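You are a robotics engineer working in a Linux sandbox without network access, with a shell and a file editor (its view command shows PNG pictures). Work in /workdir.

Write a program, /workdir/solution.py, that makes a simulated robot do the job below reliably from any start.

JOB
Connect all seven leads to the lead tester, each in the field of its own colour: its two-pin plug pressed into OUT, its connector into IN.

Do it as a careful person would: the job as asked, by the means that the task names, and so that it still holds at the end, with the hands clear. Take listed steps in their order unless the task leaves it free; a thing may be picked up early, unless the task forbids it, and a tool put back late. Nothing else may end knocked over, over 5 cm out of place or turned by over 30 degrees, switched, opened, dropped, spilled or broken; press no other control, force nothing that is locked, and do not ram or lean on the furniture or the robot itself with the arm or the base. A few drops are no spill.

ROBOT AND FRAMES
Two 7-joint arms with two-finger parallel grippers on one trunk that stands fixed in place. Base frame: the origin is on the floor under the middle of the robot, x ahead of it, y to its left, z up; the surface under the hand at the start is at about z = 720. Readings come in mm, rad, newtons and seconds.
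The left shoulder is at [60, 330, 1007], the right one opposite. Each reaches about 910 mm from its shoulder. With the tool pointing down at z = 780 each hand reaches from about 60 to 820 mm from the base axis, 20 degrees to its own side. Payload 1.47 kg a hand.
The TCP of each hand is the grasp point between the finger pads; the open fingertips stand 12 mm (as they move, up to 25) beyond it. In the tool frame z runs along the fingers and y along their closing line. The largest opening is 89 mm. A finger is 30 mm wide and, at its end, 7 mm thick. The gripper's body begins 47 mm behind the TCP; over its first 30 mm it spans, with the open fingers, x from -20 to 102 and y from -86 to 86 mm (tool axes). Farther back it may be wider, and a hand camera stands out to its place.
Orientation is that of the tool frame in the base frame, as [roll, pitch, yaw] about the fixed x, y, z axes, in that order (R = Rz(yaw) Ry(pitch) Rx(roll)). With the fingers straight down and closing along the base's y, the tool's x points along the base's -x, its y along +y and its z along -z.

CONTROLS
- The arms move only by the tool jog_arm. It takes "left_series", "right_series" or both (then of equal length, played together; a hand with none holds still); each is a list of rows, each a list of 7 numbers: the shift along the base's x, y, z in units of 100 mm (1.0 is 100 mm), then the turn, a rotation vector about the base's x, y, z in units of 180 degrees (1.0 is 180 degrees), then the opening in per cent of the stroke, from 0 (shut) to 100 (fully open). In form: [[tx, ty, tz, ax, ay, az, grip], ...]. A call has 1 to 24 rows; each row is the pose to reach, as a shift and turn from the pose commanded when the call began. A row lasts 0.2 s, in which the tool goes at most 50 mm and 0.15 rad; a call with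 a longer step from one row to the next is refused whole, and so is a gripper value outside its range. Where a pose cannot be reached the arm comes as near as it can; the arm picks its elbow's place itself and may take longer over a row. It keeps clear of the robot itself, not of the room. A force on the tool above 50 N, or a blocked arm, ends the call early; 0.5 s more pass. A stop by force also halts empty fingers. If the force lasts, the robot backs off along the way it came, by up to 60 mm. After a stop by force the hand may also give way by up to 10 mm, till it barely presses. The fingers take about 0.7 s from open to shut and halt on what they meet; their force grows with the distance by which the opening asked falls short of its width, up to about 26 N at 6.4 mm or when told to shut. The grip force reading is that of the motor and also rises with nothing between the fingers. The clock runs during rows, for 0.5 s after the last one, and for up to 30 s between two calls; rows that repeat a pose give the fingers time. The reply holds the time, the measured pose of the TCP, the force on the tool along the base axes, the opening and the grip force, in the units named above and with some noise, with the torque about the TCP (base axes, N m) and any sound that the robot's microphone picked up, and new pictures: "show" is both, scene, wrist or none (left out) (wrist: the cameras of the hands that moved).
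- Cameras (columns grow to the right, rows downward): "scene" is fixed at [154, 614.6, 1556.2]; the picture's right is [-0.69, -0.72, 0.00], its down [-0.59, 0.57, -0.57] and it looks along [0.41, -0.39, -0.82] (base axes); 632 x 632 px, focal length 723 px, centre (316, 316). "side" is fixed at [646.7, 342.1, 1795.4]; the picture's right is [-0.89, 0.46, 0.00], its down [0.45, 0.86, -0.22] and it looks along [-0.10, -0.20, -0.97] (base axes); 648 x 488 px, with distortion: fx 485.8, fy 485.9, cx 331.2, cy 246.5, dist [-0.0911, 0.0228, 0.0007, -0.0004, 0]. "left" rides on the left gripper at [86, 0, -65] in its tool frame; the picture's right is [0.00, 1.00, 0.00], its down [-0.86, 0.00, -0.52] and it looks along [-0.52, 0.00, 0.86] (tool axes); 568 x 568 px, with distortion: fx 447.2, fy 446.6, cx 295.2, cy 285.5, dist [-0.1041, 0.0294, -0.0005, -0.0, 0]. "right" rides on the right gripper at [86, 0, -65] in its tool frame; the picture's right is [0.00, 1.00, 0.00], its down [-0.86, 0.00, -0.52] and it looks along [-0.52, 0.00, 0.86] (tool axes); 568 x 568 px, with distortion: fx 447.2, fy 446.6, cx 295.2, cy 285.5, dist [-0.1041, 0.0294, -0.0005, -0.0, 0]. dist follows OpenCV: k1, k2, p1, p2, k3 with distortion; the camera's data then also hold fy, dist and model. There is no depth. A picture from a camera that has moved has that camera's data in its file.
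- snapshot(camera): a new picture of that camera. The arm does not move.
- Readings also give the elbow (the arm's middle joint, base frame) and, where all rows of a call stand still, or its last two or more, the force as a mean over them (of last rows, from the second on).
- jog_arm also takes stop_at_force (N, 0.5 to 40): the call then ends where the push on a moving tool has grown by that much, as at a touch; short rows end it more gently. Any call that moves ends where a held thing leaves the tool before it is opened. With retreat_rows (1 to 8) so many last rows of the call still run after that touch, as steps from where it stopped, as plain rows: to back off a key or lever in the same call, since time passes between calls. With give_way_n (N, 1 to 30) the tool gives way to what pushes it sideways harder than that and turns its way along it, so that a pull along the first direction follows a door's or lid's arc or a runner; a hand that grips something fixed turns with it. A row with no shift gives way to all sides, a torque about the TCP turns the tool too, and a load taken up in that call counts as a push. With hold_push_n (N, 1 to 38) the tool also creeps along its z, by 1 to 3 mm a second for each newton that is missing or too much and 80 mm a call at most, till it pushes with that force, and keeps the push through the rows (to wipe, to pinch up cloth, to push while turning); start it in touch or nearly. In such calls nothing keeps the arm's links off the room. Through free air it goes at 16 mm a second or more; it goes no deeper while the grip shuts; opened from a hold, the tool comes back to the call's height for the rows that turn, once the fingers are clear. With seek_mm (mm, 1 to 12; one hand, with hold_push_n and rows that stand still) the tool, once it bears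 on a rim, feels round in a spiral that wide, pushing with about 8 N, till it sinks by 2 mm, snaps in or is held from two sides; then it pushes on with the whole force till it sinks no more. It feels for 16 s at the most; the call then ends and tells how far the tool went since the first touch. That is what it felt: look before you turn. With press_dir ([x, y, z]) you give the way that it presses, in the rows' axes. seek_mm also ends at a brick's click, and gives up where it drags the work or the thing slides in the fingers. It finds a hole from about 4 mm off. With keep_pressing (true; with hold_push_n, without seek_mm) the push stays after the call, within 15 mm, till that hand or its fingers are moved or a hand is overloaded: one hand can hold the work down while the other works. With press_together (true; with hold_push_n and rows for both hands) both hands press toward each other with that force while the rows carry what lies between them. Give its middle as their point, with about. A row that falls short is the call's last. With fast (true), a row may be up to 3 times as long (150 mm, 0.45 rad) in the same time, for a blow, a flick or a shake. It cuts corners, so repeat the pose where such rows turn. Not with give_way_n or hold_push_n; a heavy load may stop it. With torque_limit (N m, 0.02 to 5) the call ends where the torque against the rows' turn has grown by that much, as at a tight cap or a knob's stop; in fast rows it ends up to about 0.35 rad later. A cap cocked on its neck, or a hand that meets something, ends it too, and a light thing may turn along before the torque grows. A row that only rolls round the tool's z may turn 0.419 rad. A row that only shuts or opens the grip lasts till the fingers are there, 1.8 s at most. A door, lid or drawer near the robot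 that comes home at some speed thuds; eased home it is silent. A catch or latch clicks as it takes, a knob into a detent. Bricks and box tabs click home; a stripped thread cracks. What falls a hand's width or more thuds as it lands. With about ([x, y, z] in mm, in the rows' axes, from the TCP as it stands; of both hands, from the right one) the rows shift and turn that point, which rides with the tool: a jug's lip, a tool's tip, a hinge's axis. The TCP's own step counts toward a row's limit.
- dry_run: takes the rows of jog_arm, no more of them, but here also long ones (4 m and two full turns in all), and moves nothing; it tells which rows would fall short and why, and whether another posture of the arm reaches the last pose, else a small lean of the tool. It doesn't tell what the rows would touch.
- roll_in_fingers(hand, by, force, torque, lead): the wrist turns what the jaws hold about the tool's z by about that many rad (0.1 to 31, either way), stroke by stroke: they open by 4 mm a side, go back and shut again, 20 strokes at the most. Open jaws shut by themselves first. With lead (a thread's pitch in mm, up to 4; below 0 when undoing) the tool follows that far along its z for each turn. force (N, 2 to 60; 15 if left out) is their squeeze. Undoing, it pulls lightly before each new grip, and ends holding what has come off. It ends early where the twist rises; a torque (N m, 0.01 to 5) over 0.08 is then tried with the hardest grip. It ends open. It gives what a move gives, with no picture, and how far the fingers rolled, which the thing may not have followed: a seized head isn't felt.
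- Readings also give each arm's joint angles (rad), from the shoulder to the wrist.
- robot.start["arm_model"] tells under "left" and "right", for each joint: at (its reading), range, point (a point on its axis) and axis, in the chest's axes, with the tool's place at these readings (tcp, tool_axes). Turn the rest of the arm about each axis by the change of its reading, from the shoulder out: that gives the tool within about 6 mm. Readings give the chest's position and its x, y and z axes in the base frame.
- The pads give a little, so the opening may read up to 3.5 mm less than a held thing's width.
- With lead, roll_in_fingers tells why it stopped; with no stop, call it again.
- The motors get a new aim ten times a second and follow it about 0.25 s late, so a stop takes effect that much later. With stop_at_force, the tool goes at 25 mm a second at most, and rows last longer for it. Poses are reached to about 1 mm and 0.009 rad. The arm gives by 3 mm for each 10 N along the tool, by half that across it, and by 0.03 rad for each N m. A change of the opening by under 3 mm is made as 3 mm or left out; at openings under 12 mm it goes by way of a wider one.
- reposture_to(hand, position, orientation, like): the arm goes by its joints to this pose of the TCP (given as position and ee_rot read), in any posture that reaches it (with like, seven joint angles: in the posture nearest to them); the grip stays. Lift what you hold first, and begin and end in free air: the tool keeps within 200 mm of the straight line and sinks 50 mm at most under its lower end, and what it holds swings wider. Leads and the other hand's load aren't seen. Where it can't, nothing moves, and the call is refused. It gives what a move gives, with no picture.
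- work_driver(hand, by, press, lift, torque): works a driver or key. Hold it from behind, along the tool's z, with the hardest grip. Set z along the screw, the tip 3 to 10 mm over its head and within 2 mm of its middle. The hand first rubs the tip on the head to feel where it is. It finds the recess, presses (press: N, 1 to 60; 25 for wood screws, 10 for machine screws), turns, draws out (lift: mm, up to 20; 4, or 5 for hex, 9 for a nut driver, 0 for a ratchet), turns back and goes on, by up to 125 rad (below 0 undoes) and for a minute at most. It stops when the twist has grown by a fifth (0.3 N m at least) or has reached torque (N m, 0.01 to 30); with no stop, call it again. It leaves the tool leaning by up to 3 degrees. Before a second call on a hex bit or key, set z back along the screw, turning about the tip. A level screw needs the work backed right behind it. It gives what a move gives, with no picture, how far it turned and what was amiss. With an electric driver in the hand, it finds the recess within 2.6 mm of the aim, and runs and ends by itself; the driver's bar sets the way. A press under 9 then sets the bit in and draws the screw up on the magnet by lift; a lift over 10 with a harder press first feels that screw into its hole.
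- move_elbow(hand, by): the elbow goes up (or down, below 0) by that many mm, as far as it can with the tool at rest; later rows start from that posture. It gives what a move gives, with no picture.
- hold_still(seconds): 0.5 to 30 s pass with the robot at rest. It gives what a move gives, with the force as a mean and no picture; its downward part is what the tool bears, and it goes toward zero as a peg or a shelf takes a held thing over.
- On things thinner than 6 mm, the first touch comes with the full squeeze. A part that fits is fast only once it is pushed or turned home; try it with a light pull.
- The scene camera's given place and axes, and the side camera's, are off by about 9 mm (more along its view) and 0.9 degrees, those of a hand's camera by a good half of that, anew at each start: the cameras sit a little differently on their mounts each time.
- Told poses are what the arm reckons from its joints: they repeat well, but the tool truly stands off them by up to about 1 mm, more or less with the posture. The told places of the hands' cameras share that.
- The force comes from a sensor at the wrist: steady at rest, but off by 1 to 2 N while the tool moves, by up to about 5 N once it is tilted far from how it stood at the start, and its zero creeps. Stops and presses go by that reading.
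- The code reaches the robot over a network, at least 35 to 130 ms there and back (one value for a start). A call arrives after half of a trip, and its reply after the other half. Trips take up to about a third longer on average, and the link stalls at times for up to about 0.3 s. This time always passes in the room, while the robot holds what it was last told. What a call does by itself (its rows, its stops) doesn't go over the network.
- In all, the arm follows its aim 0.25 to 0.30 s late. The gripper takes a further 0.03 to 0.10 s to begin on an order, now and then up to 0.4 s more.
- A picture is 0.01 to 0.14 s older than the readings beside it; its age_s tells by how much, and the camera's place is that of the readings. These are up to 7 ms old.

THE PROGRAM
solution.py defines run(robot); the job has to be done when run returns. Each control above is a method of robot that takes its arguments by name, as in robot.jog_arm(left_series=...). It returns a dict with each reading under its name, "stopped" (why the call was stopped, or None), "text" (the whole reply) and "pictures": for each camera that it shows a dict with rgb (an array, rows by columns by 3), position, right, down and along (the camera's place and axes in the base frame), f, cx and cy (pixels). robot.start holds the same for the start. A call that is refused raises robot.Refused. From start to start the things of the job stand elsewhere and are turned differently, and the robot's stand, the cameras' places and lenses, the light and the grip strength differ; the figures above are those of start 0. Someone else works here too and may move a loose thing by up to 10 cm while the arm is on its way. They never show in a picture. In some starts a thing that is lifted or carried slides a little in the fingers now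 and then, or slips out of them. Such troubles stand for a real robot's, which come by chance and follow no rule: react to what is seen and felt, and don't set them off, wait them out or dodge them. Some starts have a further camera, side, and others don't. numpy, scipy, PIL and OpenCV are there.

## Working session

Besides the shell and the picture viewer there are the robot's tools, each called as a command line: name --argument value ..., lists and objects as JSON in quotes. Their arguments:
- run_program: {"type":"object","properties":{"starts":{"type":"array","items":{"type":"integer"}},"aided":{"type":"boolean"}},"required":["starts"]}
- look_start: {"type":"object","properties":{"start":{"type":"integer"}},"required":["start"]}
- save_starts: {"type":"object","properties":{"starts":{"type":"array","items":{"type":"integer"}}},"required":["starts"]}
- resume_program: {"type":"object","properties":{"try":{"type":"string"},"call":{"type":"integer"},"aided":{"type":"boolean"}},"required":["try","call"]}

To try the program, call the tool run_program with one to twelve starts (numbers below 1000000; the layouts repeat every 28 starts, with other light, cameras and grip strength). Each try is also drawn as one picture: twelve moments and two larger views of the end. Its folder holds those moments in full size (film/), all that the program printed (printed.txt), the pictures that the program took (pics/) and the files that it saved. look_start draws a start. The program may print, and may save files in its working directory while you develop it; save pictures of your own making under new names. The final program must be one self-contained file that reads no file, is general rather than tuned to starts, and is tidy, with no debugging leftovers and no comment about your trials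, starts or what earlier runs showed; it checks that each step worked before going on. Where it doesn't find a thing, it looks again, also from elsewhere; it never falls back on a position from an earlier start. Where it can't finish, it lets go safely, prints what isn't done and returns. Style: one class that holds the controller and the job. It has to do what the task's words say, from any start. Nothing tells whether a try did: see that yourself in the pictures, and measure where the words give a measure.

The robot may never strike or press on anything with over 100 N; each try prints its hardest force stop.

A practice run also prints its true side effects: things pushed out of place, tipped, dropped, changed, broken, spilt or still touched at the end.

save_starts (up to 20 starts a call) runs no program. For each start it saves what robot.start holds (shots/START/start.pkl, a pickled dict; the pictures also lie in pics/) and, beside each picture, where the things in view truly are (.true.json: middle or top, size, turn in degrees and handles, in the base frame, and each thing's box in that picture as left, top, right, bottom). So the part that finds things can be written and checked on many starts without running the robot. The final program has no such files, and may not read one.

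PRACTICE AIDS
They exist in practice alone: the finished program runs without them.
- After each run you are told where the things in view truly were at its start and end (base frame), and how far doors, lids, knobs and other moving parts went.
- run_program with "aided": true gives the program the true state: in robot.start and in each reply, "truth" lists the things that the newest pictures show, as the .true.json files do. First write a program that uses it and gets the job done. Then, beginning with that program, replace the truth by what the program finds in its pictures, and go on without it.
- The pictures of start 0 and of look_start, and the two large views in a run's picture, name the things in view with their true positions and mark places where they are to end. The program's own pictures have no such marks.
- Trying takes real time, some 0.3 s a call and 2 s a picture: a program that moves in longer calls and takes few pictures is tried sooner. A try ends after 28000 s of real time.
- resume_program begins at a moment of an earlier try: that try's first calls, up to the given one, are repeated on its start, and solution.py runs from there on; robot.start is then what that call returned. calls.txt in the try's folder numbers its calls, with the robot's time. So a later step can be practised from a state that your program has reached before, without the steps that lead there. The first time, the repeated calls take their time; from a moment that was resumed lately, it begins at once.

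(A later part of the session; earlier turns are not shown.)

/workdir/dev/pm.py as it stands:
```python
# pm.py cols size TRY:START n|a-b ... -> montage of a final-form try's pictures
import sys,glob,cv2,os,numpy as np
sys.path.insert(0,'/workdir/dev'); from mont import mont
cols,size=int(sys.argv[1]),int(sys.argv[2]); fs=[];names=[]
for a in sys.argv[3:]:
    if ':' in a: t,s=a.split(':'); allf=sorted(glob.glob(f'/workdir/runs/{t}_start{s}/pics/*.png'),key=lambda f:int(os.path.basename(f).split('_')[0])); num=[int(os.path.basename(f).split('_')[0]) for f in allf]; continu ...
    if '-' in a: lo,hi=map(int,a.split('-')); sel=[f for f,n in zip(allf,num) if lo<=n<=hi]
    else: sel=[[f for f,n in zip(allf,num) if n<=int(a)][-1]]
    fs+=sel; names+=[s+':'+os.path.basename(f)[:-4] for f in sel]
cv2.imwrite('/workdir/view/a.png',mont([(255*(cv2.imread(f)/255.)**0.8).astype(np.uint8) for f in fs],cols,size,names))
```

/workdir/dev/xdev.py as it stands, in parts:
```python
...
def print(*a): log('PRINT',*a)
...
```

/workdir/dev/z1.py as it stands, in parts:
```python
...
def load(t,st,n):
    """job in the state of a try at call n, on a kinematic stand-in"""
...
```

View /workdir/view/a.png

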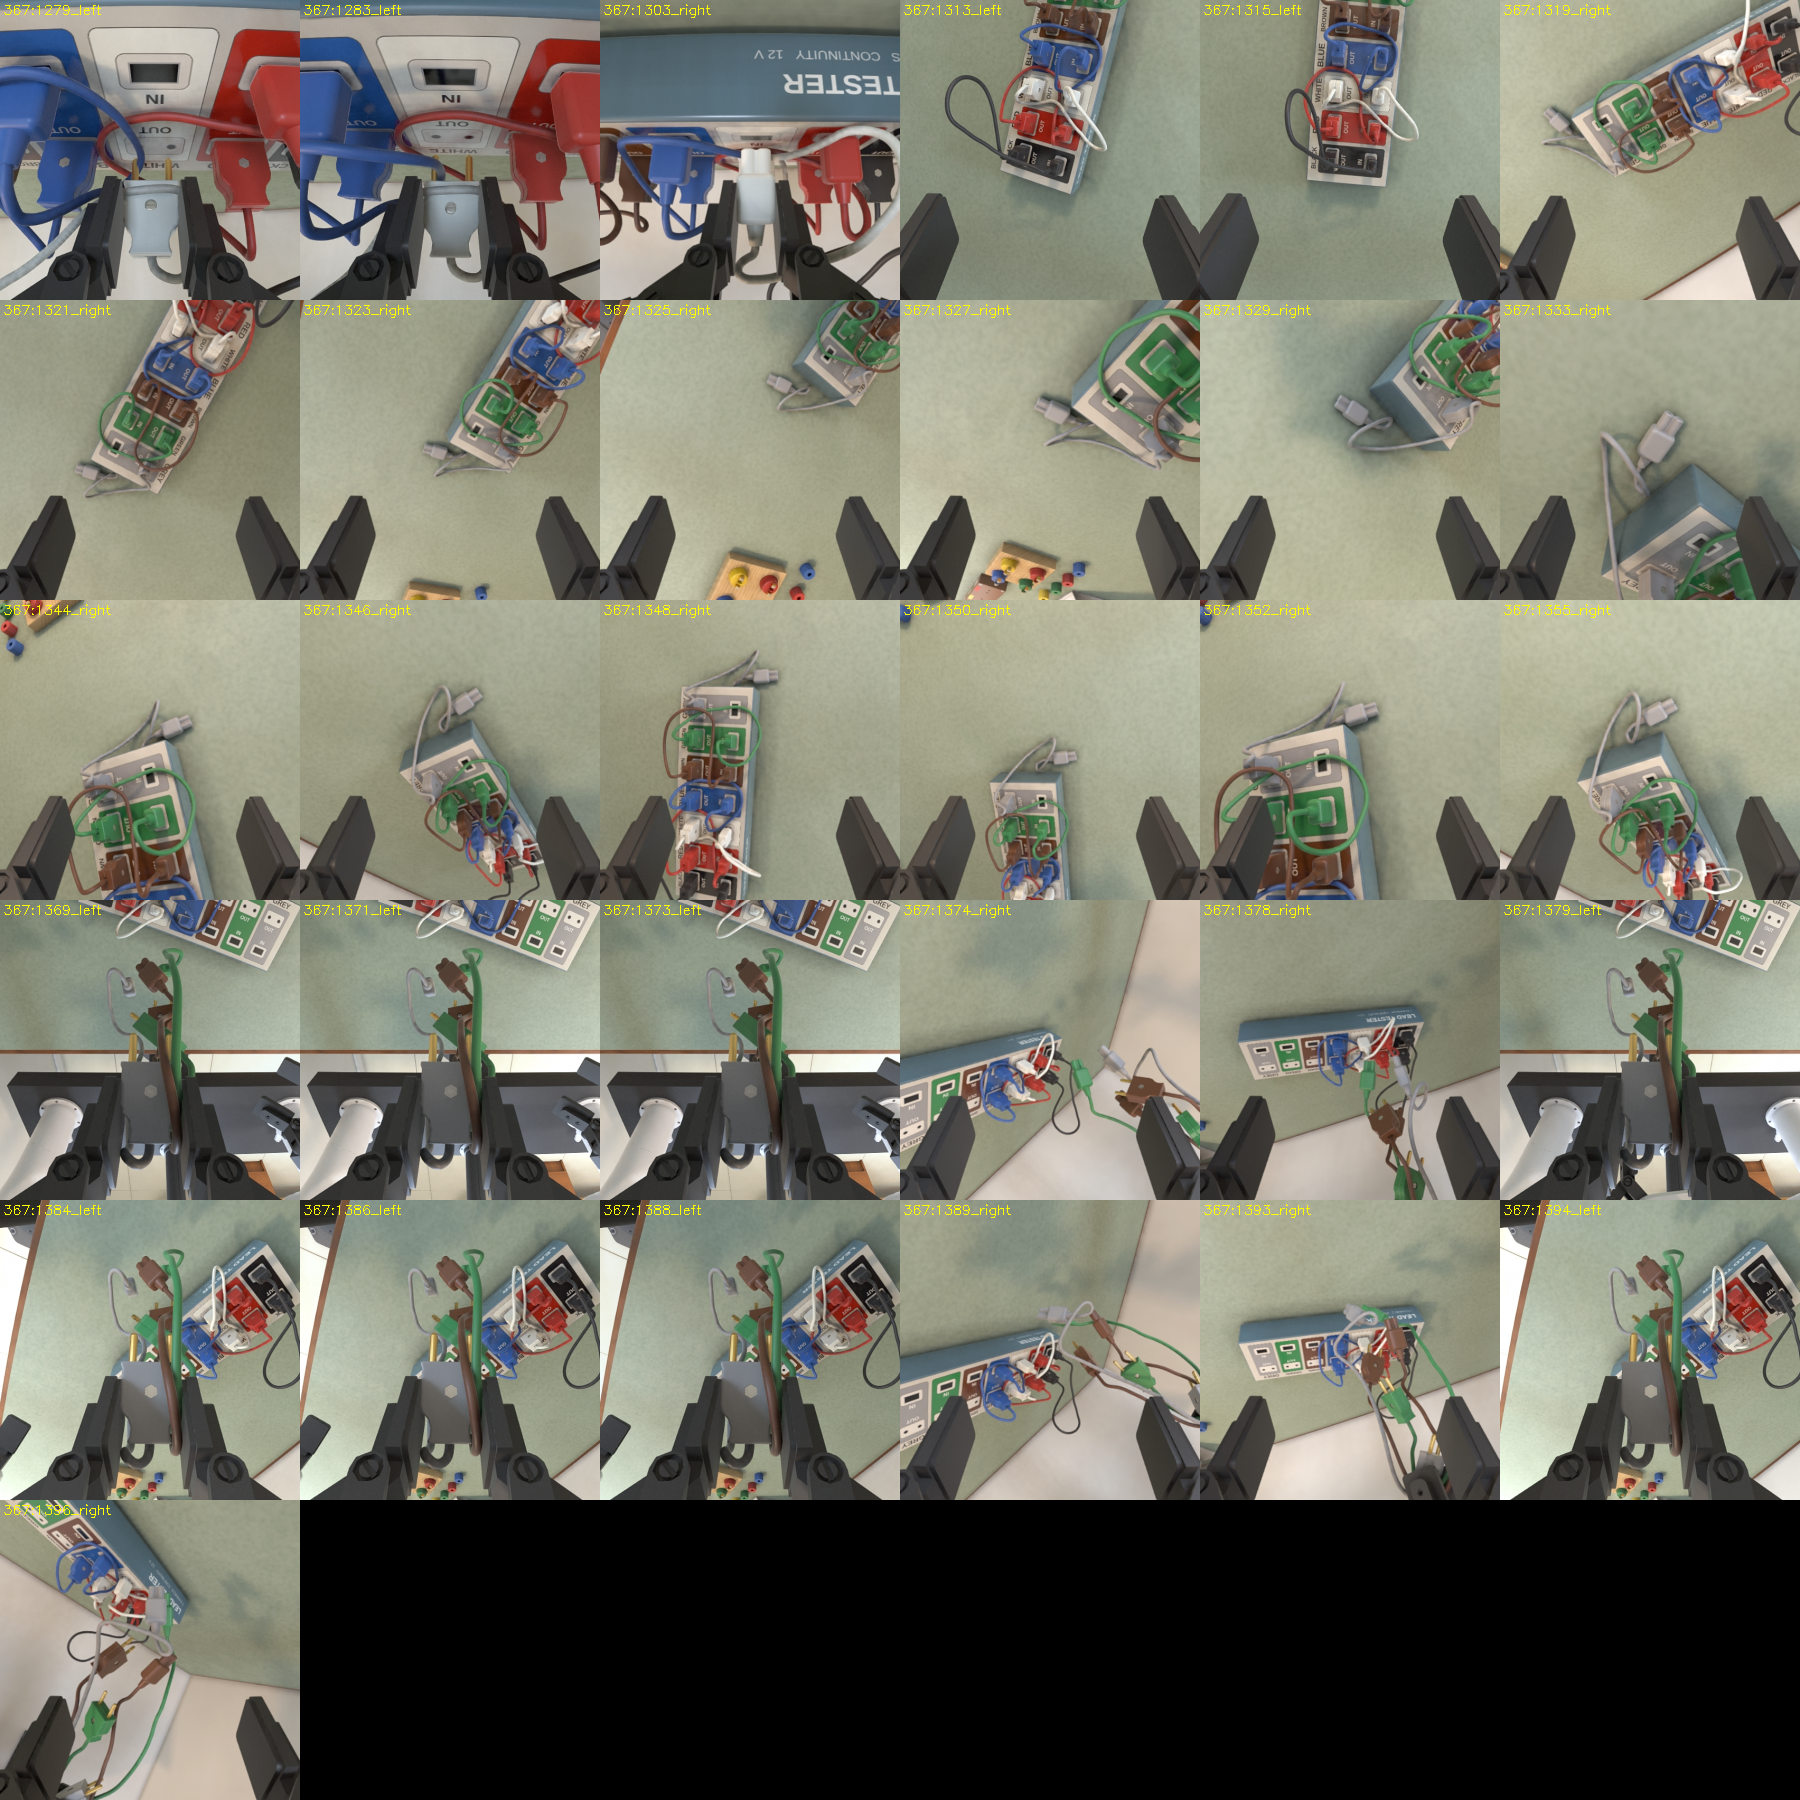

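```bash
cd /workdir && for d in runs/039_* runs/040_*; do echo "== $d $(tail -1 $d/calls.txt)"; sed 's/: the force on the tool changed.*/ FORCE/; s/; the commanded.*//' $d/printed.txt | grep -v "^All seven" | cut -c1-110; done | grep -v "^$" | head -190
```

```text
== runs/039_start336 508 1105.9 s reposture_to
== runs/039_start337 550 1066.4 s reposture_to
== runs/039_start338 625 1272.5 s reposture_to
white setback: stopped in row 1 (right hand) FORCE
white setback: stopped in row 1 (right hand) FORCE
black setback: it is not where it was
black setback: it does not lie as it seemed to
== runs/039_start343 685 1510.1 s reposture_to
green setback: it does not go in
green setback: stopped in row 7 (left hand): the held thing left the tool
white setback: it does not lie as it seemed to
black setback: it does not lie as it seemed to
== runs/039_start344 537 1143.9 s reposture_to
black setback: it does not lie as it seemed to
== runs/039_start345 653 1429.2 s reposture_to
black setback: it does not go in
== runs/039_start346 556 1103.6 s reposture_to
== runs/039_start347 603 1250.3 s reposture_to
brown setback: stopped in row 1 (left hand) FORCE
brown setback: stopped in row 1 (left hand) FORCE
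== runs/039_start348 724 1604.5 s reposture_to
red setback: it does not go in
black setback: it is not where it was
== runs/039_start354 585 1146.8 s reposture_to
== runs/039_start355 543 1130.5 s reposture_to
== runs/039_start356 544 1159.3 s reposture_to
== runs/040_start367 1511 3146.8 s reposture_to
grey setback: stopped in row 1 (right hand) FORCE
grey setback: it is not where it was
grey setback: stopped in row 14 (right hand) FORCE
grey setback: it does not go in
grey setback: the fingers have not got it
grey setback: it is not where it was
white setback: stopped in row 1 (right hand) FORCE
white setback: stopped in row 1 (right hand) FORCE
white setback: stopped in row 1 (right hand) FORCE
white setback: stopped in row 1 (right hand) FORCE
white setback: stopped in row 1 (right hand) FORCE
white setback: stopped in row 10 (right hand): the held thing left the tool
grey setback: it does not lie as it seemed to
grey setback: it is not where it was
grey setback: the fingers have not got it
grey setback: it does not lie as it seemed to
grey setback: stopped in row 1 (right hand) FORCE
grey setback: it does not lie as it seemed to
white setback: stopped in row 15 (left hand) FORCE
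white setback: it does not go in
left setback: stopped in row 10 (left hand) FORCE
white setback: stopped in row 11 (left hand) FORCE
grey setback: the fingers have not got it
grey setback: the fingers have not got it
grey setback: stopped in row 1 (right hand) FORCE
grey setback: it does not lie as it seemed to
grey setback: the fingers have not got it
grey setback: the fingers have not got it
Not done: grey plug, grey connector, green plug, green connector, brown plug, brown connector
== runs/040_start368 694 1529.2 s reposture_to
black setback: it does not lie as it seemed to
black setback: it does not go in
== runs/040_start369 814 1834.2 s reposture_to
white setback: it does not go in
white setback: it does not lie as it seemed to
white setback: it does not go in
white setback: stopped in row 1 (left hand) FORCE
black setback: stopped in row 10 (left hand) FORCE
== runs/040_start370 613 1304.1 s reposture_to
grey setback: it does not go in
== runs/040_start377 687 1438.9 s reposture_to
blue setback: it does not go in
== runs/040_start378 571 1172.5 s reposture_to
== runs/040_start379 532 1095.9 s reposture_to
== runs/040_start380 616 1315.6 s reposture_to
== runs/040_start381 568 1213.5 s reposture_to
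== runs/040_start385 609 1396.2 s reposture_to
== runs/040_start386 1029 2152.1 s reposture_to
grey setback: it does not go in
grey setback: it does not lie as it seemed to
grey setback: the fingers have not got it
grey setback: it does not lie as it seemed to
grey setback: it does not lie as it seemed to
grey setback: it does not lie as it seemed to
red setback: it is not where it was
grey setback: it does not lie as it seemed to
grey setback: the arm cannot change its posture
== runs/040_start387 628 1295.2 s reposture_to
red setback: the fingers have not got it
```

```bash
cd /workdir && cat src/g_grips.py src/d_parts.py && sed -n 286,300p src/h_job.py
```

```text
# ---------------------------------------------------------------- grips and routes
# A grip is the tool's pose in the part's frame. The fingers slant in from the cord's end of a part, so that the hand
# clears the table where the part lies and the tester where it stands upright.

FINGER_FRONT = {'plug': 7.0, 'connector': 8.5}
CORD_WIDTH = 3.0
SEATED = {'plug': 10.0, 'connector': 12.0}
HANGING = TABLE + 440
# Where the connector may wait while the plug goes in: beyond and beside OUT (mm). The first place is for the field at
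# the right end alone, whose slack would otherwise fall on the leads that lie there.
WAITING_PLACES = ((90, 230), (-30, 230), (-90, 230), (-140, 200), (-190, 160), (-220, 100))
# Tries at a socket: the push (N), how widely to feel for it and along which places to push cords off it first (mm),
# and whether to take a half seated end anew.
TRIES = ((30, 4, (), False), (36, 5, ((0, 72), (0, -13), (0, 0), (16, 0), (-16, 0), (0, 0), (0, 18)), True),
         (36, 7, ((-30, 72), (-30, 0), (36, 0), (0, 0), (0, 20), (0, -13)), False),
         (36, 11, ((16, 72), (16, -13), (-16, -13), (-16, 20)), True))
# Ways to look at a hanging end, from the side and from the front: how far ahead and inward for each step down.
HANGING_VIEWS = (((1.0, 1.3), (1.2, 1.8), (0.7, 0.9), (1.5, 1.3)), ((0.9, 0), (1.2, 0), (1.7, 0), (1.2, 0.4), (2.4, 0)))
AIR_SLANTS = {'plug': (48, 55, 62, 72, 82), 'connector': (45, 36, 55, 30, 24, 64, 73, 82)}
# The heading at which a hand has its camera toward the robot and a little toward the other hand.
INWARD = {'left': -2.85, 'right': 2.85}
# Kinds of grip, the best first. In degrees: the slant, the hand's place round the part (0: over its broad face),
# and the hand's turn about its own axis (0: the camera is on the tip's side).
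SEATING_GRIPS = {'plug': [(60, 0, 0), (52, 0, 0), (47, 0, 0)],
                 'connector': [(45, 0, 0), (55, 0, 0), (36, 0, 0), (65, 0, 0), (28, 0, 0)]}
# A connector that lies on its edge is seated from the left, where the fields are still empty.
EDGEWISE_GRIPS = [(28, 90, 180), (20, 90, 180), (12, 90, 180)]
LIFTING_GRIPS = [(slant, round_part, spin) for round_part in (0, 90) for slant, spin in
                 ((0, 0), (0, 180), (20, 0), (-20, 180), (40, 0), (20, 180), (-20, 0), (58, 0), (40, 180))]
# An end is taken for seating it (flat or edgewise), or just for lifting it: by its body, across its corners or by its cord.
# For each manner: by how much the fingers may be rolled and skewed against it (degrees), and how deep they have to bite (mm).
MANNERS = {'seating': ((0, 12, -12, 22, -22), (0,), 9), 'edgewise': ((0, 12, -12, 25, -25, 40, -40), (0,), 11),
           'body': ((0, 8, -8, 15, -15), (0, 15, -15), 4), 'corners': ((0, 8, -8), (30, -30), 6), 'cord': ((0,), (0,), 11)}


def is_backward(grip):
    """Is the camera on the cord's side?"""
    return bool(grip[0, 0] < 0)


def bearing(tool):
    """The heading in which the fingers point."""
    return np.arctan2(tool[1, 2], tool[0, 2])


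def mate_of(end):
    return end[0], 'connector' if end[1] == 'plug' else 'plug'


def slanted_grip(slant, front, depth, gap):
    """Fingers at a slant to the part; they end at x = front, and their lowest corners lie at z = depth."""
    x, z = X * np.cos(slant) + Z * np.sin(slant), X * np.sin(slant) - Z * np.cos(slant)
    end = X * (front - 15 * x[0]) + Z * (depth + 15 * abs(x[2]))
    return pose(end - tip_length(gap) * z, np.c_[x, np.cross(z, x), z])


def rolled(part, degrees):
    return part @ pose(axes=turn(X * np.radians(degrees)))


def spun(frame, degrees):
    return frame @ pose(axes=turn(Z * np.radians(degrees)))


def upright(tester, colour, kind, height):
    """The pose of a part that stands over its socket at a height, its upper face toward the robot."""
    return tester @ pose(socket_place(colour, kind) + Z * height, np.c_[-Z, -Y, -X])


def part_block(kind, part):
    return block(part, -30, TIP[kind], -WIDTH[kind] / 2, WIDTH[kind] / 2, -LYING[kind], LYING[kind])


def overhang(axes, hold):
    """How far the fingers, or the end that they hold, reach below the TCP."""
    part = np.vstack(part_blocks(hold['end'][1], pose(axes=axes) @ inverse(hold['grip'])))
    return -min(lowest(hand_at(pose(axes=axes), hold['width'])), part[:, 2].min())


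def room_for_fingers(pick, gaps, obstacles):
    return min(clearance(hand_at(pick, gap), obstacles) for gap in gaps)


def way_in(pick, reach):
    """The pose from which the open fingers come down round a part."""
    return shifted(pick, unit(Z - pick[:3, 1] * pick[2, 1]) * reach)


def both_ways(first, last):
    """The short and the long turn from one heading to another."""
    change = (last - first + np.pi) % (2 * np.pi) - np.pi
    return change, change - np.copysign(2 * np.pi, change)


def turning_route(places, first, change):
    """Poses through places, with the fingers down and the camera's heading changing evenly."""
    places = even_points(np.array(places), 80)
    return [pose(place, facing(first + change * share)) for place, share in zip(places, np.linspace(0, 1, len(places)))]


def orbit(tool, pivot, angle, way):
    """Poses of a tool that swings round the upright line through a pivot, while this shifts along a way."""
    return [pose(pivot + way * share, turn(Z * angle * share)) @ pose(-pivot) @ tool
            for share in np.linspace(0, 1, int(abs(angle) / 0.5) + 2)[1:]]


# ---------------------------------------------------------------- the ends of a lead
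# A part's frame: x toward its tip, y along its width. Each piece of it is a tube of sections
# (x, half width, half thickness) with a squareness, a sideways offset and a material.

PIN = [(9.5, 2, 2), (25.5, 2, 2), (27, 1, 1)]
BARREL = [(11.5, 4, 4), (26, 4, 4)]
CORD = ([(-42, 2.2, 2.2), (-27, 2.2, 2.2)], 2, 0, 'plastic')
PIECES = {
    'plug': [([(-27, 9.6, 7.5), (-23, 8.8, 7.5), (-18.5, 8.9, 7.5), (-11.5, 13.4, 7.5), (9.5, 14, 7.5)], 12, 0, 'plastic'),
             (PIN, 2, -PIN_OFFSET, 'brass'), (PIN, 2, PIN_OFFSET, 'brass'), CORD],
    'connector': [([(-26, 3.3, 3.3), (-15, 4.6, 4.6), (-15, 9, 5.5), (-13, 10.5, 7), (10, 10.5, 7), (11.5, 9, 5.5)],
                   5, 0, 'plastic'), (BARREL, 2, -4, 'plastic'), (BARREL, 2, 4, 'plastic'), CORD]}
TIP = {'plug': 27.0, 'connector': 26.0}
WIDTH = {'plug': 28.0, 'connector': 21.0}
LYING = {'plug': 7.5, 'connector': 7.0}


def even_points(line, step):
    """A polyline resampled in even steps of at most step."""
    along = np.append(0, np.cumsum(np.linalg.norm(np.diff(line, axis=0), axis=1)))
    at = np.linspace(0, along[-1], max(int(np.ceil(along[-1] / step)), 4) + 1)
    return np.stack([np.interp(at, along, column) for column in np.transpose(line)], 1)


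def tube(sections, squareness, offset, step):
    """Middles and outward area vectors of the facets of a closed tube."""
    sections = np.array([(sections[0][0], 0, 0), *sections, (sections[-1][0], 0, 0)], float)
    angle = np.linspace(0, 2 * np.pi, 97)
    ring = np.stack([np.cos(angle), np.sin(angle)], 1)
    size = sections[:, 1:].max(0)
    ring = even_points(size * ring / np.linalg.norm(ring, squareness, axis=1, keepdims=True), step) / size
    profile = np.vstack([even_points(part, step)[k:] for k, part in ((0, sections[:2]), (1, sections[1:-1]),
                                                                     (1, sections[-2:]))])
    mesh = np.concatenate([np.repeat(profile[:, None, :1], len(ring), 1), profile[:, None, 1:] * ring], -1)
    a, b, c, d = mesh[:-1, :-1], mesh[:-1, 1:], mesh[1:, 1:], mesh[1:, :-1]
    return ((a + b + c + d) / 4 + Y * offset).reshape(-1, 3), np.cross(c - a, d - b).reshape(-1, 3) / 2


def part_skin(kind, step):
    """Facets of a part: middles, area vectors, and whether each is of brass."""
    tubes = [tube(sections, squareness, offset, step) for sections, squareness, offset, _ in PIECES[kind]]
    brass = [np.full(len(points), piece[3] == 'brass') for (points, _), piece in zip(tubes, PIECES[kind])]
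    return np.vstack([t[0] for t in tubes]), np.vstack([t[1] for t in tubes]), np.concatenate(brass)


SKINS = {kind: (part_skin(kind, 4.5), part_skin(kind, 2.0)) for kind in PIECES}
BLOCKS = {kind: [tube(*piece[:3], 3.0)[0] for piece in pieces] for kind, pieces in PIECES.items()}


def part_blocks(kind, part):
    """The pieces of a part at a pose, each as a set of points in the base frame."""
    return [apply(part, points) for points in BLOCKS[kind]]
            end = colour, fits[0]['kind']
            self.loose[end], self.recent[end] = fits[0]['pose'], views
            self.room = [solid for solid in self.room if distance(solid[0], self.loose[end])[0] > 45]
            known.append((end[1], fits[0]['pose']))
            ends.remove(end)

    def locate(self, colour):
        """Looks for a lead's free ends: where it was last, then all over the table."""
        guess, axes = np.append(self.guesses.get(colour, apply(self.tester, -180 * X))[:2], TABLE), self.tester[:3, :3]
        hand, ends = self.handy(guess), self.free_ends(colour)
        self.loose = {end: part for end, part in self.loose.items() if end not in ends}
        for everywhere in (False, True):
            if everywhere:
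                views, room = self.survey(), box_points(370, 600, 8, 120, 7) + (610, 80, TABLE)
            else:
```

```bash
cd /workdir && cat > dev/rep.py <<'EOF'
# rep.py TRY... -> groups of repeated line-up pictures (same hand, nearly same place, low)
import sys,glob,os,json,numpy as np
for t in sys.argv[1:]:
  for d in sorted(glob.glob(f'/workdir/runs/{t}_start*')):
    fs=sorted(glob.glob(d+'/pics/*.png'),key=lambda f:int(os.path.basename(f).split('_')[0]))
    groups=[];prev=None
    for f in fs:
        j=f[:-4]+'.json'
        if not os.path.exists(j): continue
        c=json.load(open(j)); p=np.array(c['position']); n=os.path.basename(f)[:-4]
        if p[2]>925 or 'scene' in n or 'side' in n: prev=None; continue
        if prev is not None and np.linalg.norm(p-prev)<35: groups[-1].append(n)
        else: groups.append([n])
        prev=p
    print(os.path.basename(d),[g for g in groups if len(g)>1])
EOF
python dev/rep.py 039 040
```

```text
039_start336 []
039_start337 []
039_start338 []
039_start343 [['186_left', '191_left', '207_left', '222_left'], ['546_right', '550_right'], ['709_right', '713_right']]
039_start344 [['476_right', '480_right']]
039_start345 [['562_right', '566_right', '580_right', '594_right']]
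039_start346 []
039_start347 [['414_right', '419_right']]
039_start348 [['397_right', '401_right'], ['563_left', '568_left', '582_left', '596_left']]
039_start354 []
039_start355 []
039_start356 []
040_start367 [['128_left', '133_left'], ['624_right', '628_right'], ['921_left', '925_left'], ['1146_left', '1150_left', '1168_left', '1182_left'], ['1279_left', '1283_left']]
040_start368 [['300_left', '304_left'], ['611_left', '615_left', '630_left', '643_left']]
040_start369 [['362_right', '366_right'], ['443_right', '447_right', '466_right', '480_right'], ['844_right', '848_right']]
040_start370 [['119_right', '125_right', '142_right', '157_right'], ['284_right', '289_right']]
040_start377 [['148_right', '153_right'], ['400_left', '405_left', '420_left', '434_left'], ['639_right', '643_right']]
040_start378 []
040_start379 [['259_left', '263_left']]
040_start380 [['288_right', '293_right'], ['546_left', '550_left'], ['638_right', '642_right']]
040_start381 []
040_start385 [['521_left', '525_left']]
040_start386 [['172_right', '177_right', '193_right', '208_right'], ['336_left', '338_left'], ['398_right', '403_right'], ['475_right', '479_right'], ['1021_left', '1025_left', '1040_left'], ['1060_right', '1064_right']]
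040_start387 [['489_left', '493_left']]
```

```bash
cd /workdir && python dev/pm.py 8 230 039:343 186 191 207 222 039:345 562 566 580 594 039:348 563 568 582 596 040:367 1146 1150 1168 1182 040:368 611 615 630 643 040:369 443 447 466 480 040:370 119 125 142 157 040:377 400 405 420 434 040:386 172 177 193 208 1021 1025 1040
```

```text
(no output)
```

View /workdir/view/a.png

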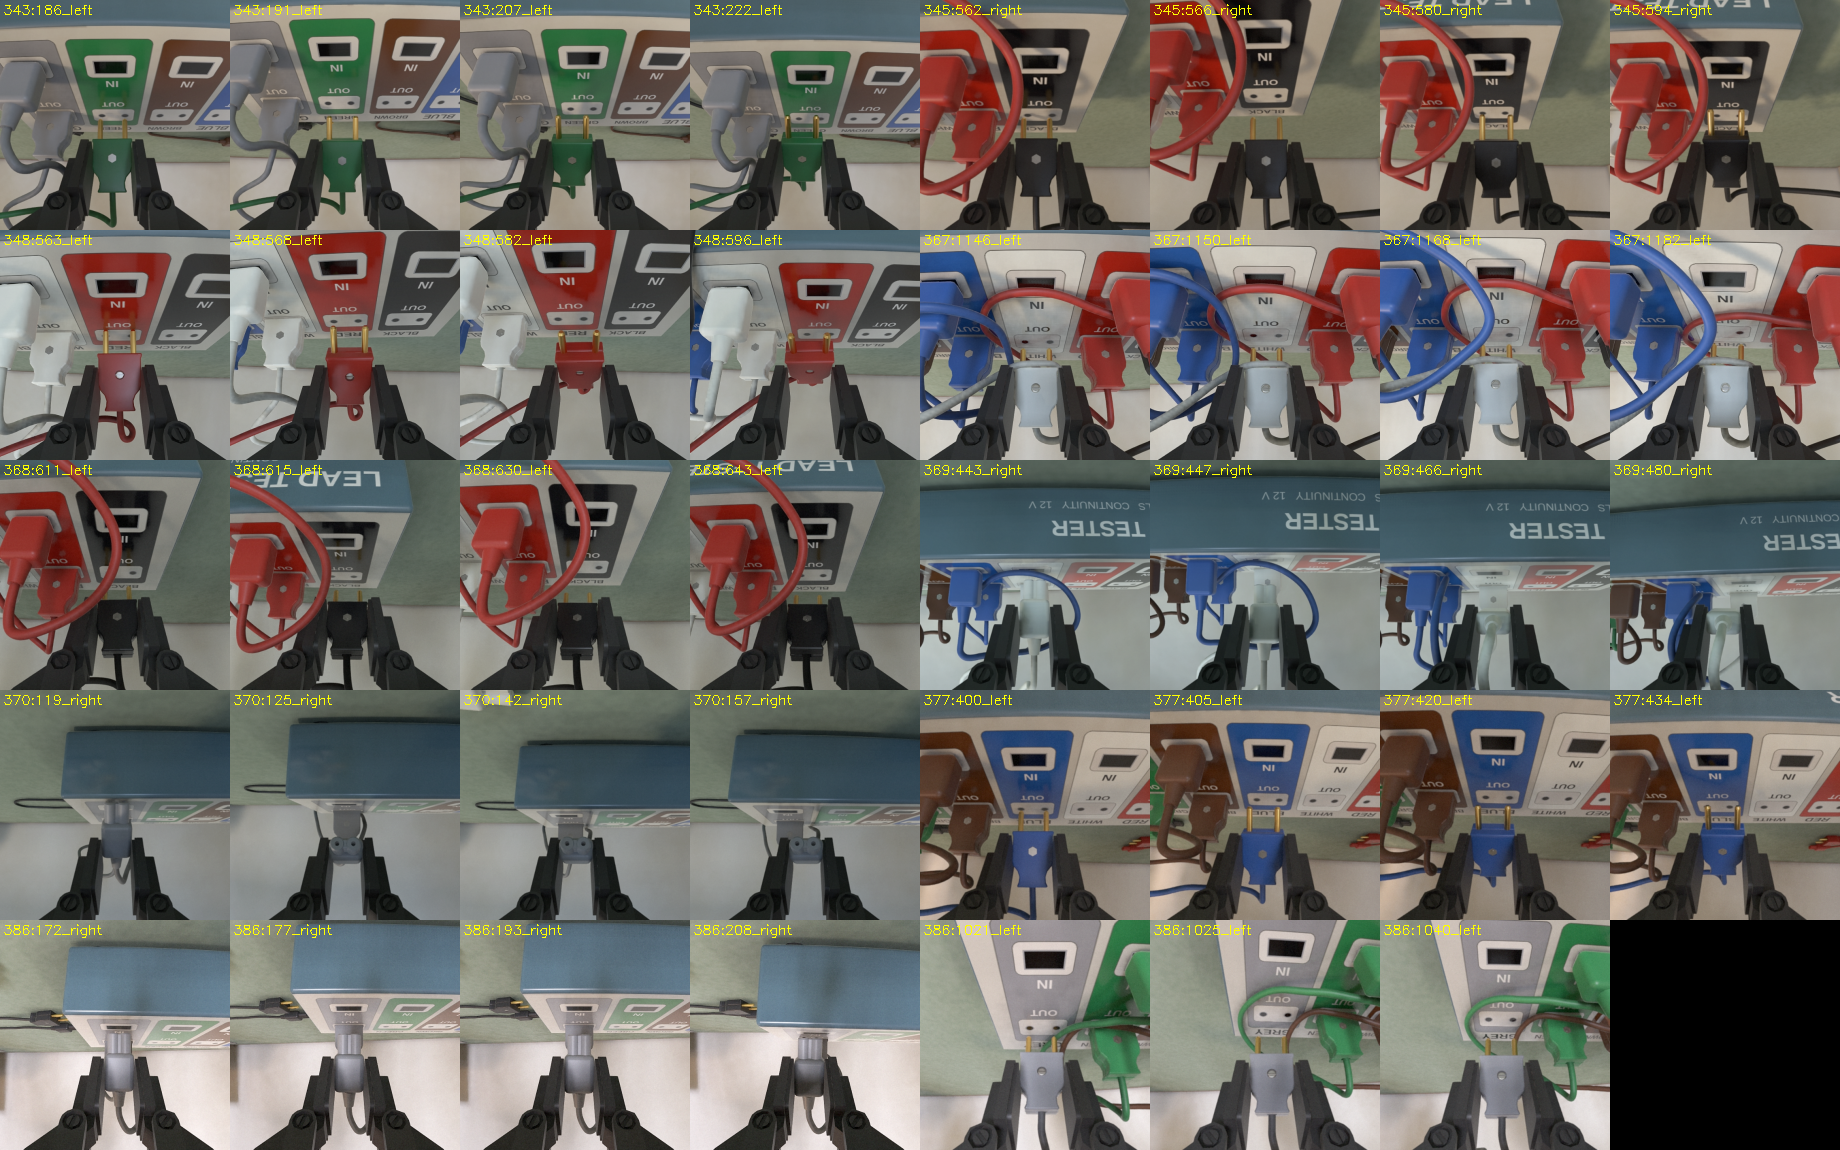

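```bash
cd /workdir && cat src/e_see.py
```

```text
# ---------------------------------------------------------------- seeing the leads
# Colours are taken relative to the bare table beside them: mean contrast() and the spread of its brightness.

TABLE_TINT = np.array([-0.45, -0.10, -0.01])
TINTS = {'grey': (-0.05, 0.10, 0.08, 0.20), 'green': (-0.45, -0.42, -0.08, 0.22), 'brown': (-0.55, 0.36, -0.22, 0.22),
         'blue': (-0.21, -0.25, 0.70, 0.22), 'white': (0.52, 0.08, 0.05, 0.16), 'red': (-0.37, 1.00, -0.46, 0.22),
         'black': (-0.85, 0.09, 0.08, 0.20), 'brass': (0.0, 0.24, -0.48, 0.35),
         'table': (0.0, 0.0, 0.0, 0.14), 'shadow': (-0.38, 0.0, 0.0, 0.22), 'sunlit': (0.35, 0.03, -0.07, 0.22),
         'casing': (-0.35, -0.16, 0.30, 0.30)}
DAYLIGHT = np.array([0.0, -0.022, 0.06])
# The upright faces of a hanging end catch the window's light, in which colourless plastic looks bluish.
DAYLIT = {'white': (0.2, -0.01, 0.19, 0.25), 'grey': (-0.15, -0.01, 0.21, 0.25), 'black': (-0.8, -0.01, 0.21, 0.25)}
# What a lead's plastic may pass for in a sheen or in shade, and how much that counts for it: where a lead of that
# other colour may be, and where none can be.
KIN = {'black': {'grey': (0.4, 0.9), 'brown': (-0.2, 0.8)}, 'grey': {'white': (0.1, 0.5), 'black': (-0.2, 0.5)},
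       'brown': {'red': (0.1, 0.5), 'black': (-0.2, 0.0)}, 'red': {'brown': (0.2, 0.5)}, 'white': {'grey': (0.2, 0.9)},
       'green': {}, 'blue': {}}


def panel_white(view, tester):
    """Samples of contrast() on the plain rim of the tester's top."""
    pixels = project(view['pose'], apply(tester, grid(-79, 28, -120, 120, 1)[::107, ::48]))
    return list(sample(contrast(view['rgb']), pixels)[open_sight(view, pixels)])


def cast_on_tester(view, tester):
    """For each pixel the depth at which it meets the tester (huge if it misses), and that point in its frame."""
    camera = (inverse(tester) @ view['pose']).astype(np.float32)
    rays = cv2.transform(RAYS, camera[:3, :3])
    rays[rays == 0] = 1e-9
    low, high = ((np.float32(corner) - camera[:3, 3]) / rays for corner in
                 ((TESTER_NEAR - 1, -TESTER_END - 1, -TESTER_HEIGHT), (TESTER_FAR + 1, TESTER_END + 1, 0)))
    enter, leave = np.minimum(low, high).max(-1), np.maximum(low, high).min(-1)
    depth = np.where((enter < leave) & (enter > 0), enter, np.float32(9999))
    return depth, camera[:3, 3] + rays * depth[..., None]


def table_shade(colours, bare, white):
    """The colour that the table has, or would have, at each pixel."""
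    small, bare = (cv2.resize(a, None, fx=0.125, fy=0.125, interpolation=cv2.INTER_AREA)
                   for a in (colours, bare.astype(np.float32)))
    shade = np.zeros_like(small) + (white + TABLE_TINT).astype(np.float32)
    for blur, spread in ((14, (0.5, 0.06, 0.1)), (7, (0.3, 0.04, 0.07)), (4, (0.18, 0.03, 0.05))):
        weight = (bare * np.exp(-0.5 * (((small - shade) / spread) ** 2).sum(-1))).astype(np.float32)[..., None]
        shade = ((cv2.GaussianBlur(small * weight, (0, 0), blur) + 0.01 * shade)
                 / (cv2.GaussianBlur(weight, (0, 0), blur)[..., None] + 0.01))
    return cv2.resize(shade, (SIZE, SIZE))


def unlikeness(tint, material):
    """Squared distance of each pixel's tint from a material's, in units of its spread."""
    *mean, spread = material
    hue = np.array([0, mean[1], mean[2]])
    cover = (np.diag([spread, 0.025, 0.03]) ** 2 + np.diag([0, 1, 1]) * (0.08 ** 2 * hue @ hue)
             + 0.05 * np.outer(hue, hue) + np.outer(DAYLIGHT, DAYLIGHT))
    whiten = np.linalg.cholesky(np.linalg.inv(cover)).T
    return cv2.transform(cv2.transform(tint, np.c_[whiten, -whiten @ mean]) ** 2, np.ones((1, 3)))


def classify(view, tester, white):
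    """Adds to a view each pixel's material, how sure that is, and where the tester shows."""
    smooth = cv2.GaussianBlur(view['rgb'].astype(np.float32), (0, 0), 0.9)
    colours = contrast(smooth)
    view['depth'], view['hit'] = cast_on_tester(view, tester)
    tint = colours - table_shade(colours, (view['blind'] == 0) & (view['depth'] > 9000), white)
    apart = {name: unlikeness(tint, material) for name, material in TINTS.items()}
    glare = smooth[..., 1] * ((tint[..., 0] > 0.15) & (smooth.min(-1) > 150))
    apart['white'] = apart['white'] * np.clip((242 - glare) / 20, 0, 1) - np.clip((glare - 205) / 3, 0, 8)
    table = np.stack([*apart.values(), np.full((SIZE, SIZE), 14, np.float32)])
    best, second = np.partition(table, 1, axis=0)[:2]
    view['evidence'] = {name: np.clip((np.where(apart[name] == best, second, best) - apart[name]) * 20, -100, 100)
                        .astype(np.int8) for name in (*FIELDS, 'brass')}
    view['daylit'] = {name: np.clip((best - unlikeness(tint, material)) * 30, -100, 100).astype(np.int8)
                      for name, material in DAYLIT.items()}
    view['bare'] = ((np.minimum(np.minimum(apart['table'], apart['shadow']), apart['sunlit']) == best)
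                    & (colours[..., 1] < white[1]))
    return view


def sight(view, colour, known=(), absent=(), hanging=False):
    """Two maps from -1 to 1 (0: can't tell): does a pixel show this lead's plastic, and does it show brass?

    Known parts, given as (kind, pose), are blanked out; absent are the colours of leads that cannot be there."""
    plastic, brass = (view['evidence'][name].astype(np.float32) / 100 for name in (colour, 'brass'))
    if hanging and colour in DAYLIT:
        plastic = np.maximum(plastic, view['daylit'][colour] / np.float32(100))
    brass = np.maximum(brass, np.minimum(plastic, -0.01))
    panel = (view['depth'] < 9000) & (view['hit'][..., 2] > -4)
    for name, worth in KIN[colour].items():
        passes = (view['evidence'][name] > -20) & (hanging | ~panel)
        plastic = np.where(passes, np.maximum(plastic, worth[name in absent]), plastic)
    alike = np.abs(view['hit'][..., 1] - socket_place(colour, 'plug')[1]) < 24
    if colour in ('white', 'grey'):
        alike = cv2.dilate((panel_picture(view['hit']).min(-1) > 140).astype(np.uint8), np.ones((5, 5), np.uint8)) > 0
    maps = np.stack([np.where(alike & panel, np.minimum(plastic, 0.1), plastic), brass], -1)
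    for kind, part in known:
        maps[cv2.dilate(covered(view, *part_blocks(kind, part)), np.ones((5, 5), np.uint8)) > 0] = -0.3
    maps[view['blind'] > 0] = 0
    return {'view': view, 'maps': maps, 'matrix': LENS @ inverse(view['pose'])[:3], 'eye': view['pose'][:3, 3]}


def sights_of(sights, place):
    """The sights that show a place, less the pixels in which the tester stands before it."""
    out = []
    for s in sights:
        u, v, depth = s['matrix'] @ np.append(place, 1)
        if depth > 40 and -15 < min(u, v) / depth and max(u, v) / depth < SIZE + 15:
            out.append(dict(s, maps=s['maps'] * (s['view']['depth'] > depth - 25)[..., None], scale=FOCUS / depth))
    return out


def softened(sights, blur):
    return [dict(s, maps=cv2.GaussianBlur(s['maps'], (0, 0), blur * s['scale'])) for s in sights]


def look_up(maps, homogeneous):
    depth = np.maximum(homogeneous[..., 2, :], 1.0)
    return cv2.remap(maps, homogeneous[..., 0, :] / depth, homogeneous[..., 1, :] / depth, cv2.INTER_LINEAR)


def pose_scores(sights, skin, poses):
    """The evidence (mm2) within the part's outline, summed over the sights, for each of many poses."""
    points, areas, brass = skin
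    corners = np.vstack([points.T, np.ones(len(points))]).astype(np.float32)
    facets = np.vstack([areas.T, -(points * areas).sum(1)]).astype(np.float32)
    total = np.zeros(len(poses))
    for s in sights:
        eye = np.einsum('nji,nj->ni', poses[:, :3, :3], s['eye'] - poses[:, :3, 3])
        shown = np.maximum(np.c_[eye, np.ones(len(eye))].astype(np.float32) @ facets, 0)
        values = look_up(s['maps'], ((s['matrix'] @ poses).astype(np.float32).reshape(-1, 4) @ corners)
                         .reshape(len(poses), 3, -1))
        total += (shown * np.where(brass, 1.5 * values[..., 1], values[..., 0])).sum(1) / np.linalg.norm(eye, axis=1)
    bottom = (poses[:, 2].astype(np.float32) @ corners).min(1)
    return total - 8.0 * len(sights) * np.maximum(TABLE - 1 - bottom, 0) ** 2


def many_moves(sixes):
    out = np.tile(np.eye(4), (len(sixes), 1, 1))
    out[:, :3, :3], out[:, :3, 3] = Rotation.from_rotvec(sixes[:, 3:]).as_matrix(), sixes[:, :3]
    return out


def climb(sights, skin, part, spread, rounds, count, stiffness=0.0):
    """Score and pose of the best fit near a pose, by a random search that narrows; spread is in the part's frame."""
    random = np.random.default_rng(0)
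    mean, shape = np.zeros(6), np.eye(6)
    for _ in range(rounds):
        half = random.standard_normal((count // 2, 6)) @ np.linalg.cholesky(shape).T
        tries = mean + np.vstack([half, -half])
        scores = pose_scores(sights, skin, part @ many_moves(tries * spread)) - stiffness * (tries ** 2).sum(1)
        best = tries[np.argsort(-scores)[:count // 6]]
        shape = 0.3 * shape + 0.7 * (best - mean).T @ (best - mean) / len(best) + 1e-6 * np.eye(6)
        mean = best.mean(0)
    part = part @ small_move(mean * spread)
    return pose_scores(sights, skin, part[None])[0], part


def outline(view, kind, part):
    """Masks of a part's plastic and brass in a view, and each pixel's distance from them."""
    blocks = list(zip(part_blocks(kind, part), PIECES[kind]))
    body, pins = (covered(view, *(points for points, piece in blocks if piece[3] == made_of)) > 0
                  for made_of in ('plastic', 'brass'))
    return body, pins, cv2.distanceTransform((~(body | pins)).astype(np.uint8), cv2.DIST_L2, 3)


def likeness(sights, kind, part):
    """How well a pose explains the pictures: up to 1, high where the outline is filled and stands free."""
    sums, counts = np.zeros(3), np.zeros(3)
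    for s in sights:
        body, pins, away = outline(s['view'], kind, part)
        ring = (away > 1.5 * s['scale']) & (away < 5 * s['scale'])
        for k, values in enumerate((s['maps'][body, 0], -s['maps'][ring, 0], s['maps'][pins & ~body, 1])):
            sums[k] += values.sum()
            counts[k] += np.count_nonzero(values)
    fill, free, pins = sums / (counts + 30)
    return min(fill, fill / 2 + free - 0.5) + (0.4 * min(pins - 0.3, 0) if kind == 'plug' else 0)


def adapted(s, kind, part):
    """A sight in which the plastic near a part is told from the rest by the colours inside and around its outline."""
    (body, _, away), free = outline(s['view'], kind, part), s['view']['blind'] == 0
    inside = (cv2.distanceTransform(body.astype(np.uint8), cv2.DIST_L2, 3) > 1.5 * s['scale']) & free
    zone = (away < 9 * s['scale']) & free
    ring = zone & (away > 2.5 * s['scale'])
    if min(inside.sum(), ring.sum()) < 40:
        return s
    colours = cv2.transform(cv2.GaussianBlur(s['view']['rgb'].astype(np.float32), (0, 0), 0.8),
                            np.array([(1, 1, 1), (9, -9, 0), (-4, -4, 8)]) / 36)
    near, far = (cKDTree(known[::max(len(known) // 400, 1)]).query(colours[zone], k=[20])[0][:, 0] + 0.4
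                 for known in (colours[inside], colours[ring]))
    maps = s['maps'].copy()
    maps[zone, 0] = np.clip(2 * (far - near) / (far + near), -1, 1)
    return dict(s, maps=maps)


def polished(sights, kind, part):
    """A part's pose, fitted more finely by the colours that it has just here."""
    for _ in range(2):
        own = [adapted(s, kind, part) for s in sights_of(sights, part[:3, 3])]
        _, part = climb(softened(own, 0.6), SKINS[kind][1], part, np.array((1, 1, 1, 0.15, 0.06, 0.06)), 9, 72)
    return part


def lumps(sights, places, count):
    """Those of the places at which the sights show a lump of the lead's colour; a stripe is no lump."""
    votes, seen = np.zeros(len(places)), np.zeros(len(places))
    corners = np.pad(np.vstack([places.T, np.ones(len(places))]), ((0, 0), (0, -len(places) % 1000)), mode='edge')
    for s in sights:
        known = (s['maps'][..., 0] != 0).astype(np.float32)
        scale = FOCUS / max(1.2 * (s['eye'][2] - TABLE), 180)
        inner, outer = (cv2.GaussianBlur(s['maps'][..., 0] + known, (0, 0), 5.5 * scale),
                        cv2.blur(s['maps'][..., 0] + known, (int(90 * scale),) * 2))
        for angle in np.arange(12) * np.pi / 12:
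            shift = np.round(50 * scale * np.array([np.cos(angle), np.sin(angle)])).astype(int)
            outer = np.maximum(outer, np.minimum(np.roll(inner, shift, (0, 1)), np.roll(inner, -shift, (0, 1))))
        at = (s['matrix'] @ corners).astype(np.float32)
        lump, known, depth = look_up(np.stack([inner - outer, known, s['view']['depth']], -1),
                                     at.reshape(3, -1, 1000).swapaxes(0, 1)).reshape(-1, 3)[:len(places)].T
        known = known * (depth > at[2, :len(places)] - 5)
        votes += lump * known
        seen += known
    votes, found = votes / (seen + 0.7), []
    while len(found) < count and votes.max() > 0.15:
        found.append(places[np.argmax(votes)])
        votes[np.linalg.norm(places - found[-1], axis=1) < 24] = 0
    return found


def fit_part(sights, kind, place, stance):
    """The best pose of a part near a place: 'lying' flat on the table, 'hanging' by its cord, or turned in 'any' way."""
    sights, lying = sights_of(sights, place), stance == 'lying'
    freedom = np.array([1, 1, 0, 0, 0, 1]) if lying else np.ones(6)
    sixes = np.c_[np.random.default_rng(0).normal(0, 3, (1200, 3)), Rotation.random(1200, random_state=0).as_rotvec()]
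    if lying:
        place, sixes[:, 5] = np.append(place[:2], TABLE + LYING[kind]), np.linspace(0, 2 * np.pi, len(sixes))
    seeds = pose(place) @ many_moves(sixes[::4 if lying else 1] * freedom) @ pose(X * 4)
    if stance == 'hanging':
        sways = np.vstack([sixes * (2.5, 1.5, 1.5, 0, tilt, tilt) for tilt in (0.2, 0.55)])
        seeds = pose(place, turn(Y * np.pi / 2)) @ many_moves(sways)
        seeds = seeds @ many_moves(np.outer(np.arange(len(seeds)), (0, 0, 0, 1, 0, 0)))
    soft = softened(sights, 2.0)
    seeds = list(seeds[np.argsort(-pose_scores(soft, SKINS[kind][0], seeds))[:3 if lying else 9]])
    seeds += [] if stance == 'hanging' else [part @ pose(-8 * X, turn(Z * np.pi)) for part in seeds[:2]]
    fits = [climb(soft, SKINS[kind][0], part, freedom * (3, 3, 3, 0.4, 0.2, 0.2), 5, 60) for part in seeds]
    seeds = [part for _, part in sorted(fits, key=lambda fit: -fit[0])[:2 if lying else 3]]
    seeds += [] if lying else [rolled(seeds[0], degrees) for degrees in (45, 90, 135)]
    sharp = softened(sights, 0.8)
    score, part = max((climb(sharp, SKINS[kind][1], part, freedom * (1, 1, 1, 0.15, 0.06, 0.06), 5 if lying else 9, 72)
                       for part in seeds), key=lambda fit: fit[0])
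    return {'pose': part, 'score': score, 'likeness': likeness(sights, kind, part)}


def fit_anyhow(sights, kind, place):
    """The best pose of a part near a place; it is taken to lie flat unless another pose fits clearly better."""
    flat, free = (fit_part(sights, kind, place, stance) for stance in ('lying', 'any'))
    return flat if flat['score'] > 0.95 * free['score'] else free


def best_fits(sights, kinds, room, count, stance=None):
    """Fits of some kinds of end to the lumps that the sights show among some places, the likeliest first."""
    fits = [dict(fit_part(sights, kind, lump, stance) if stance else fit_anyhow(sights, kind, lump), kind=kind)
            for lump in lumps(sights, room[room[:, 2] > TABLE + 4], count) for kind in kinds]
    return sorted(fits, key=lambda fit: -fit['likeness'])


def differ(first, second):
    """Has anything moved between two pictures of a camera at rest?"""
    change = cv2.GaussianBlur(np.log((first + 20.0) / (second + 20.0)), (0, 0), 2)
    return (np.abs(change - change.mean((0, 1))).max(-1) > 0.2).sum() > 25
```

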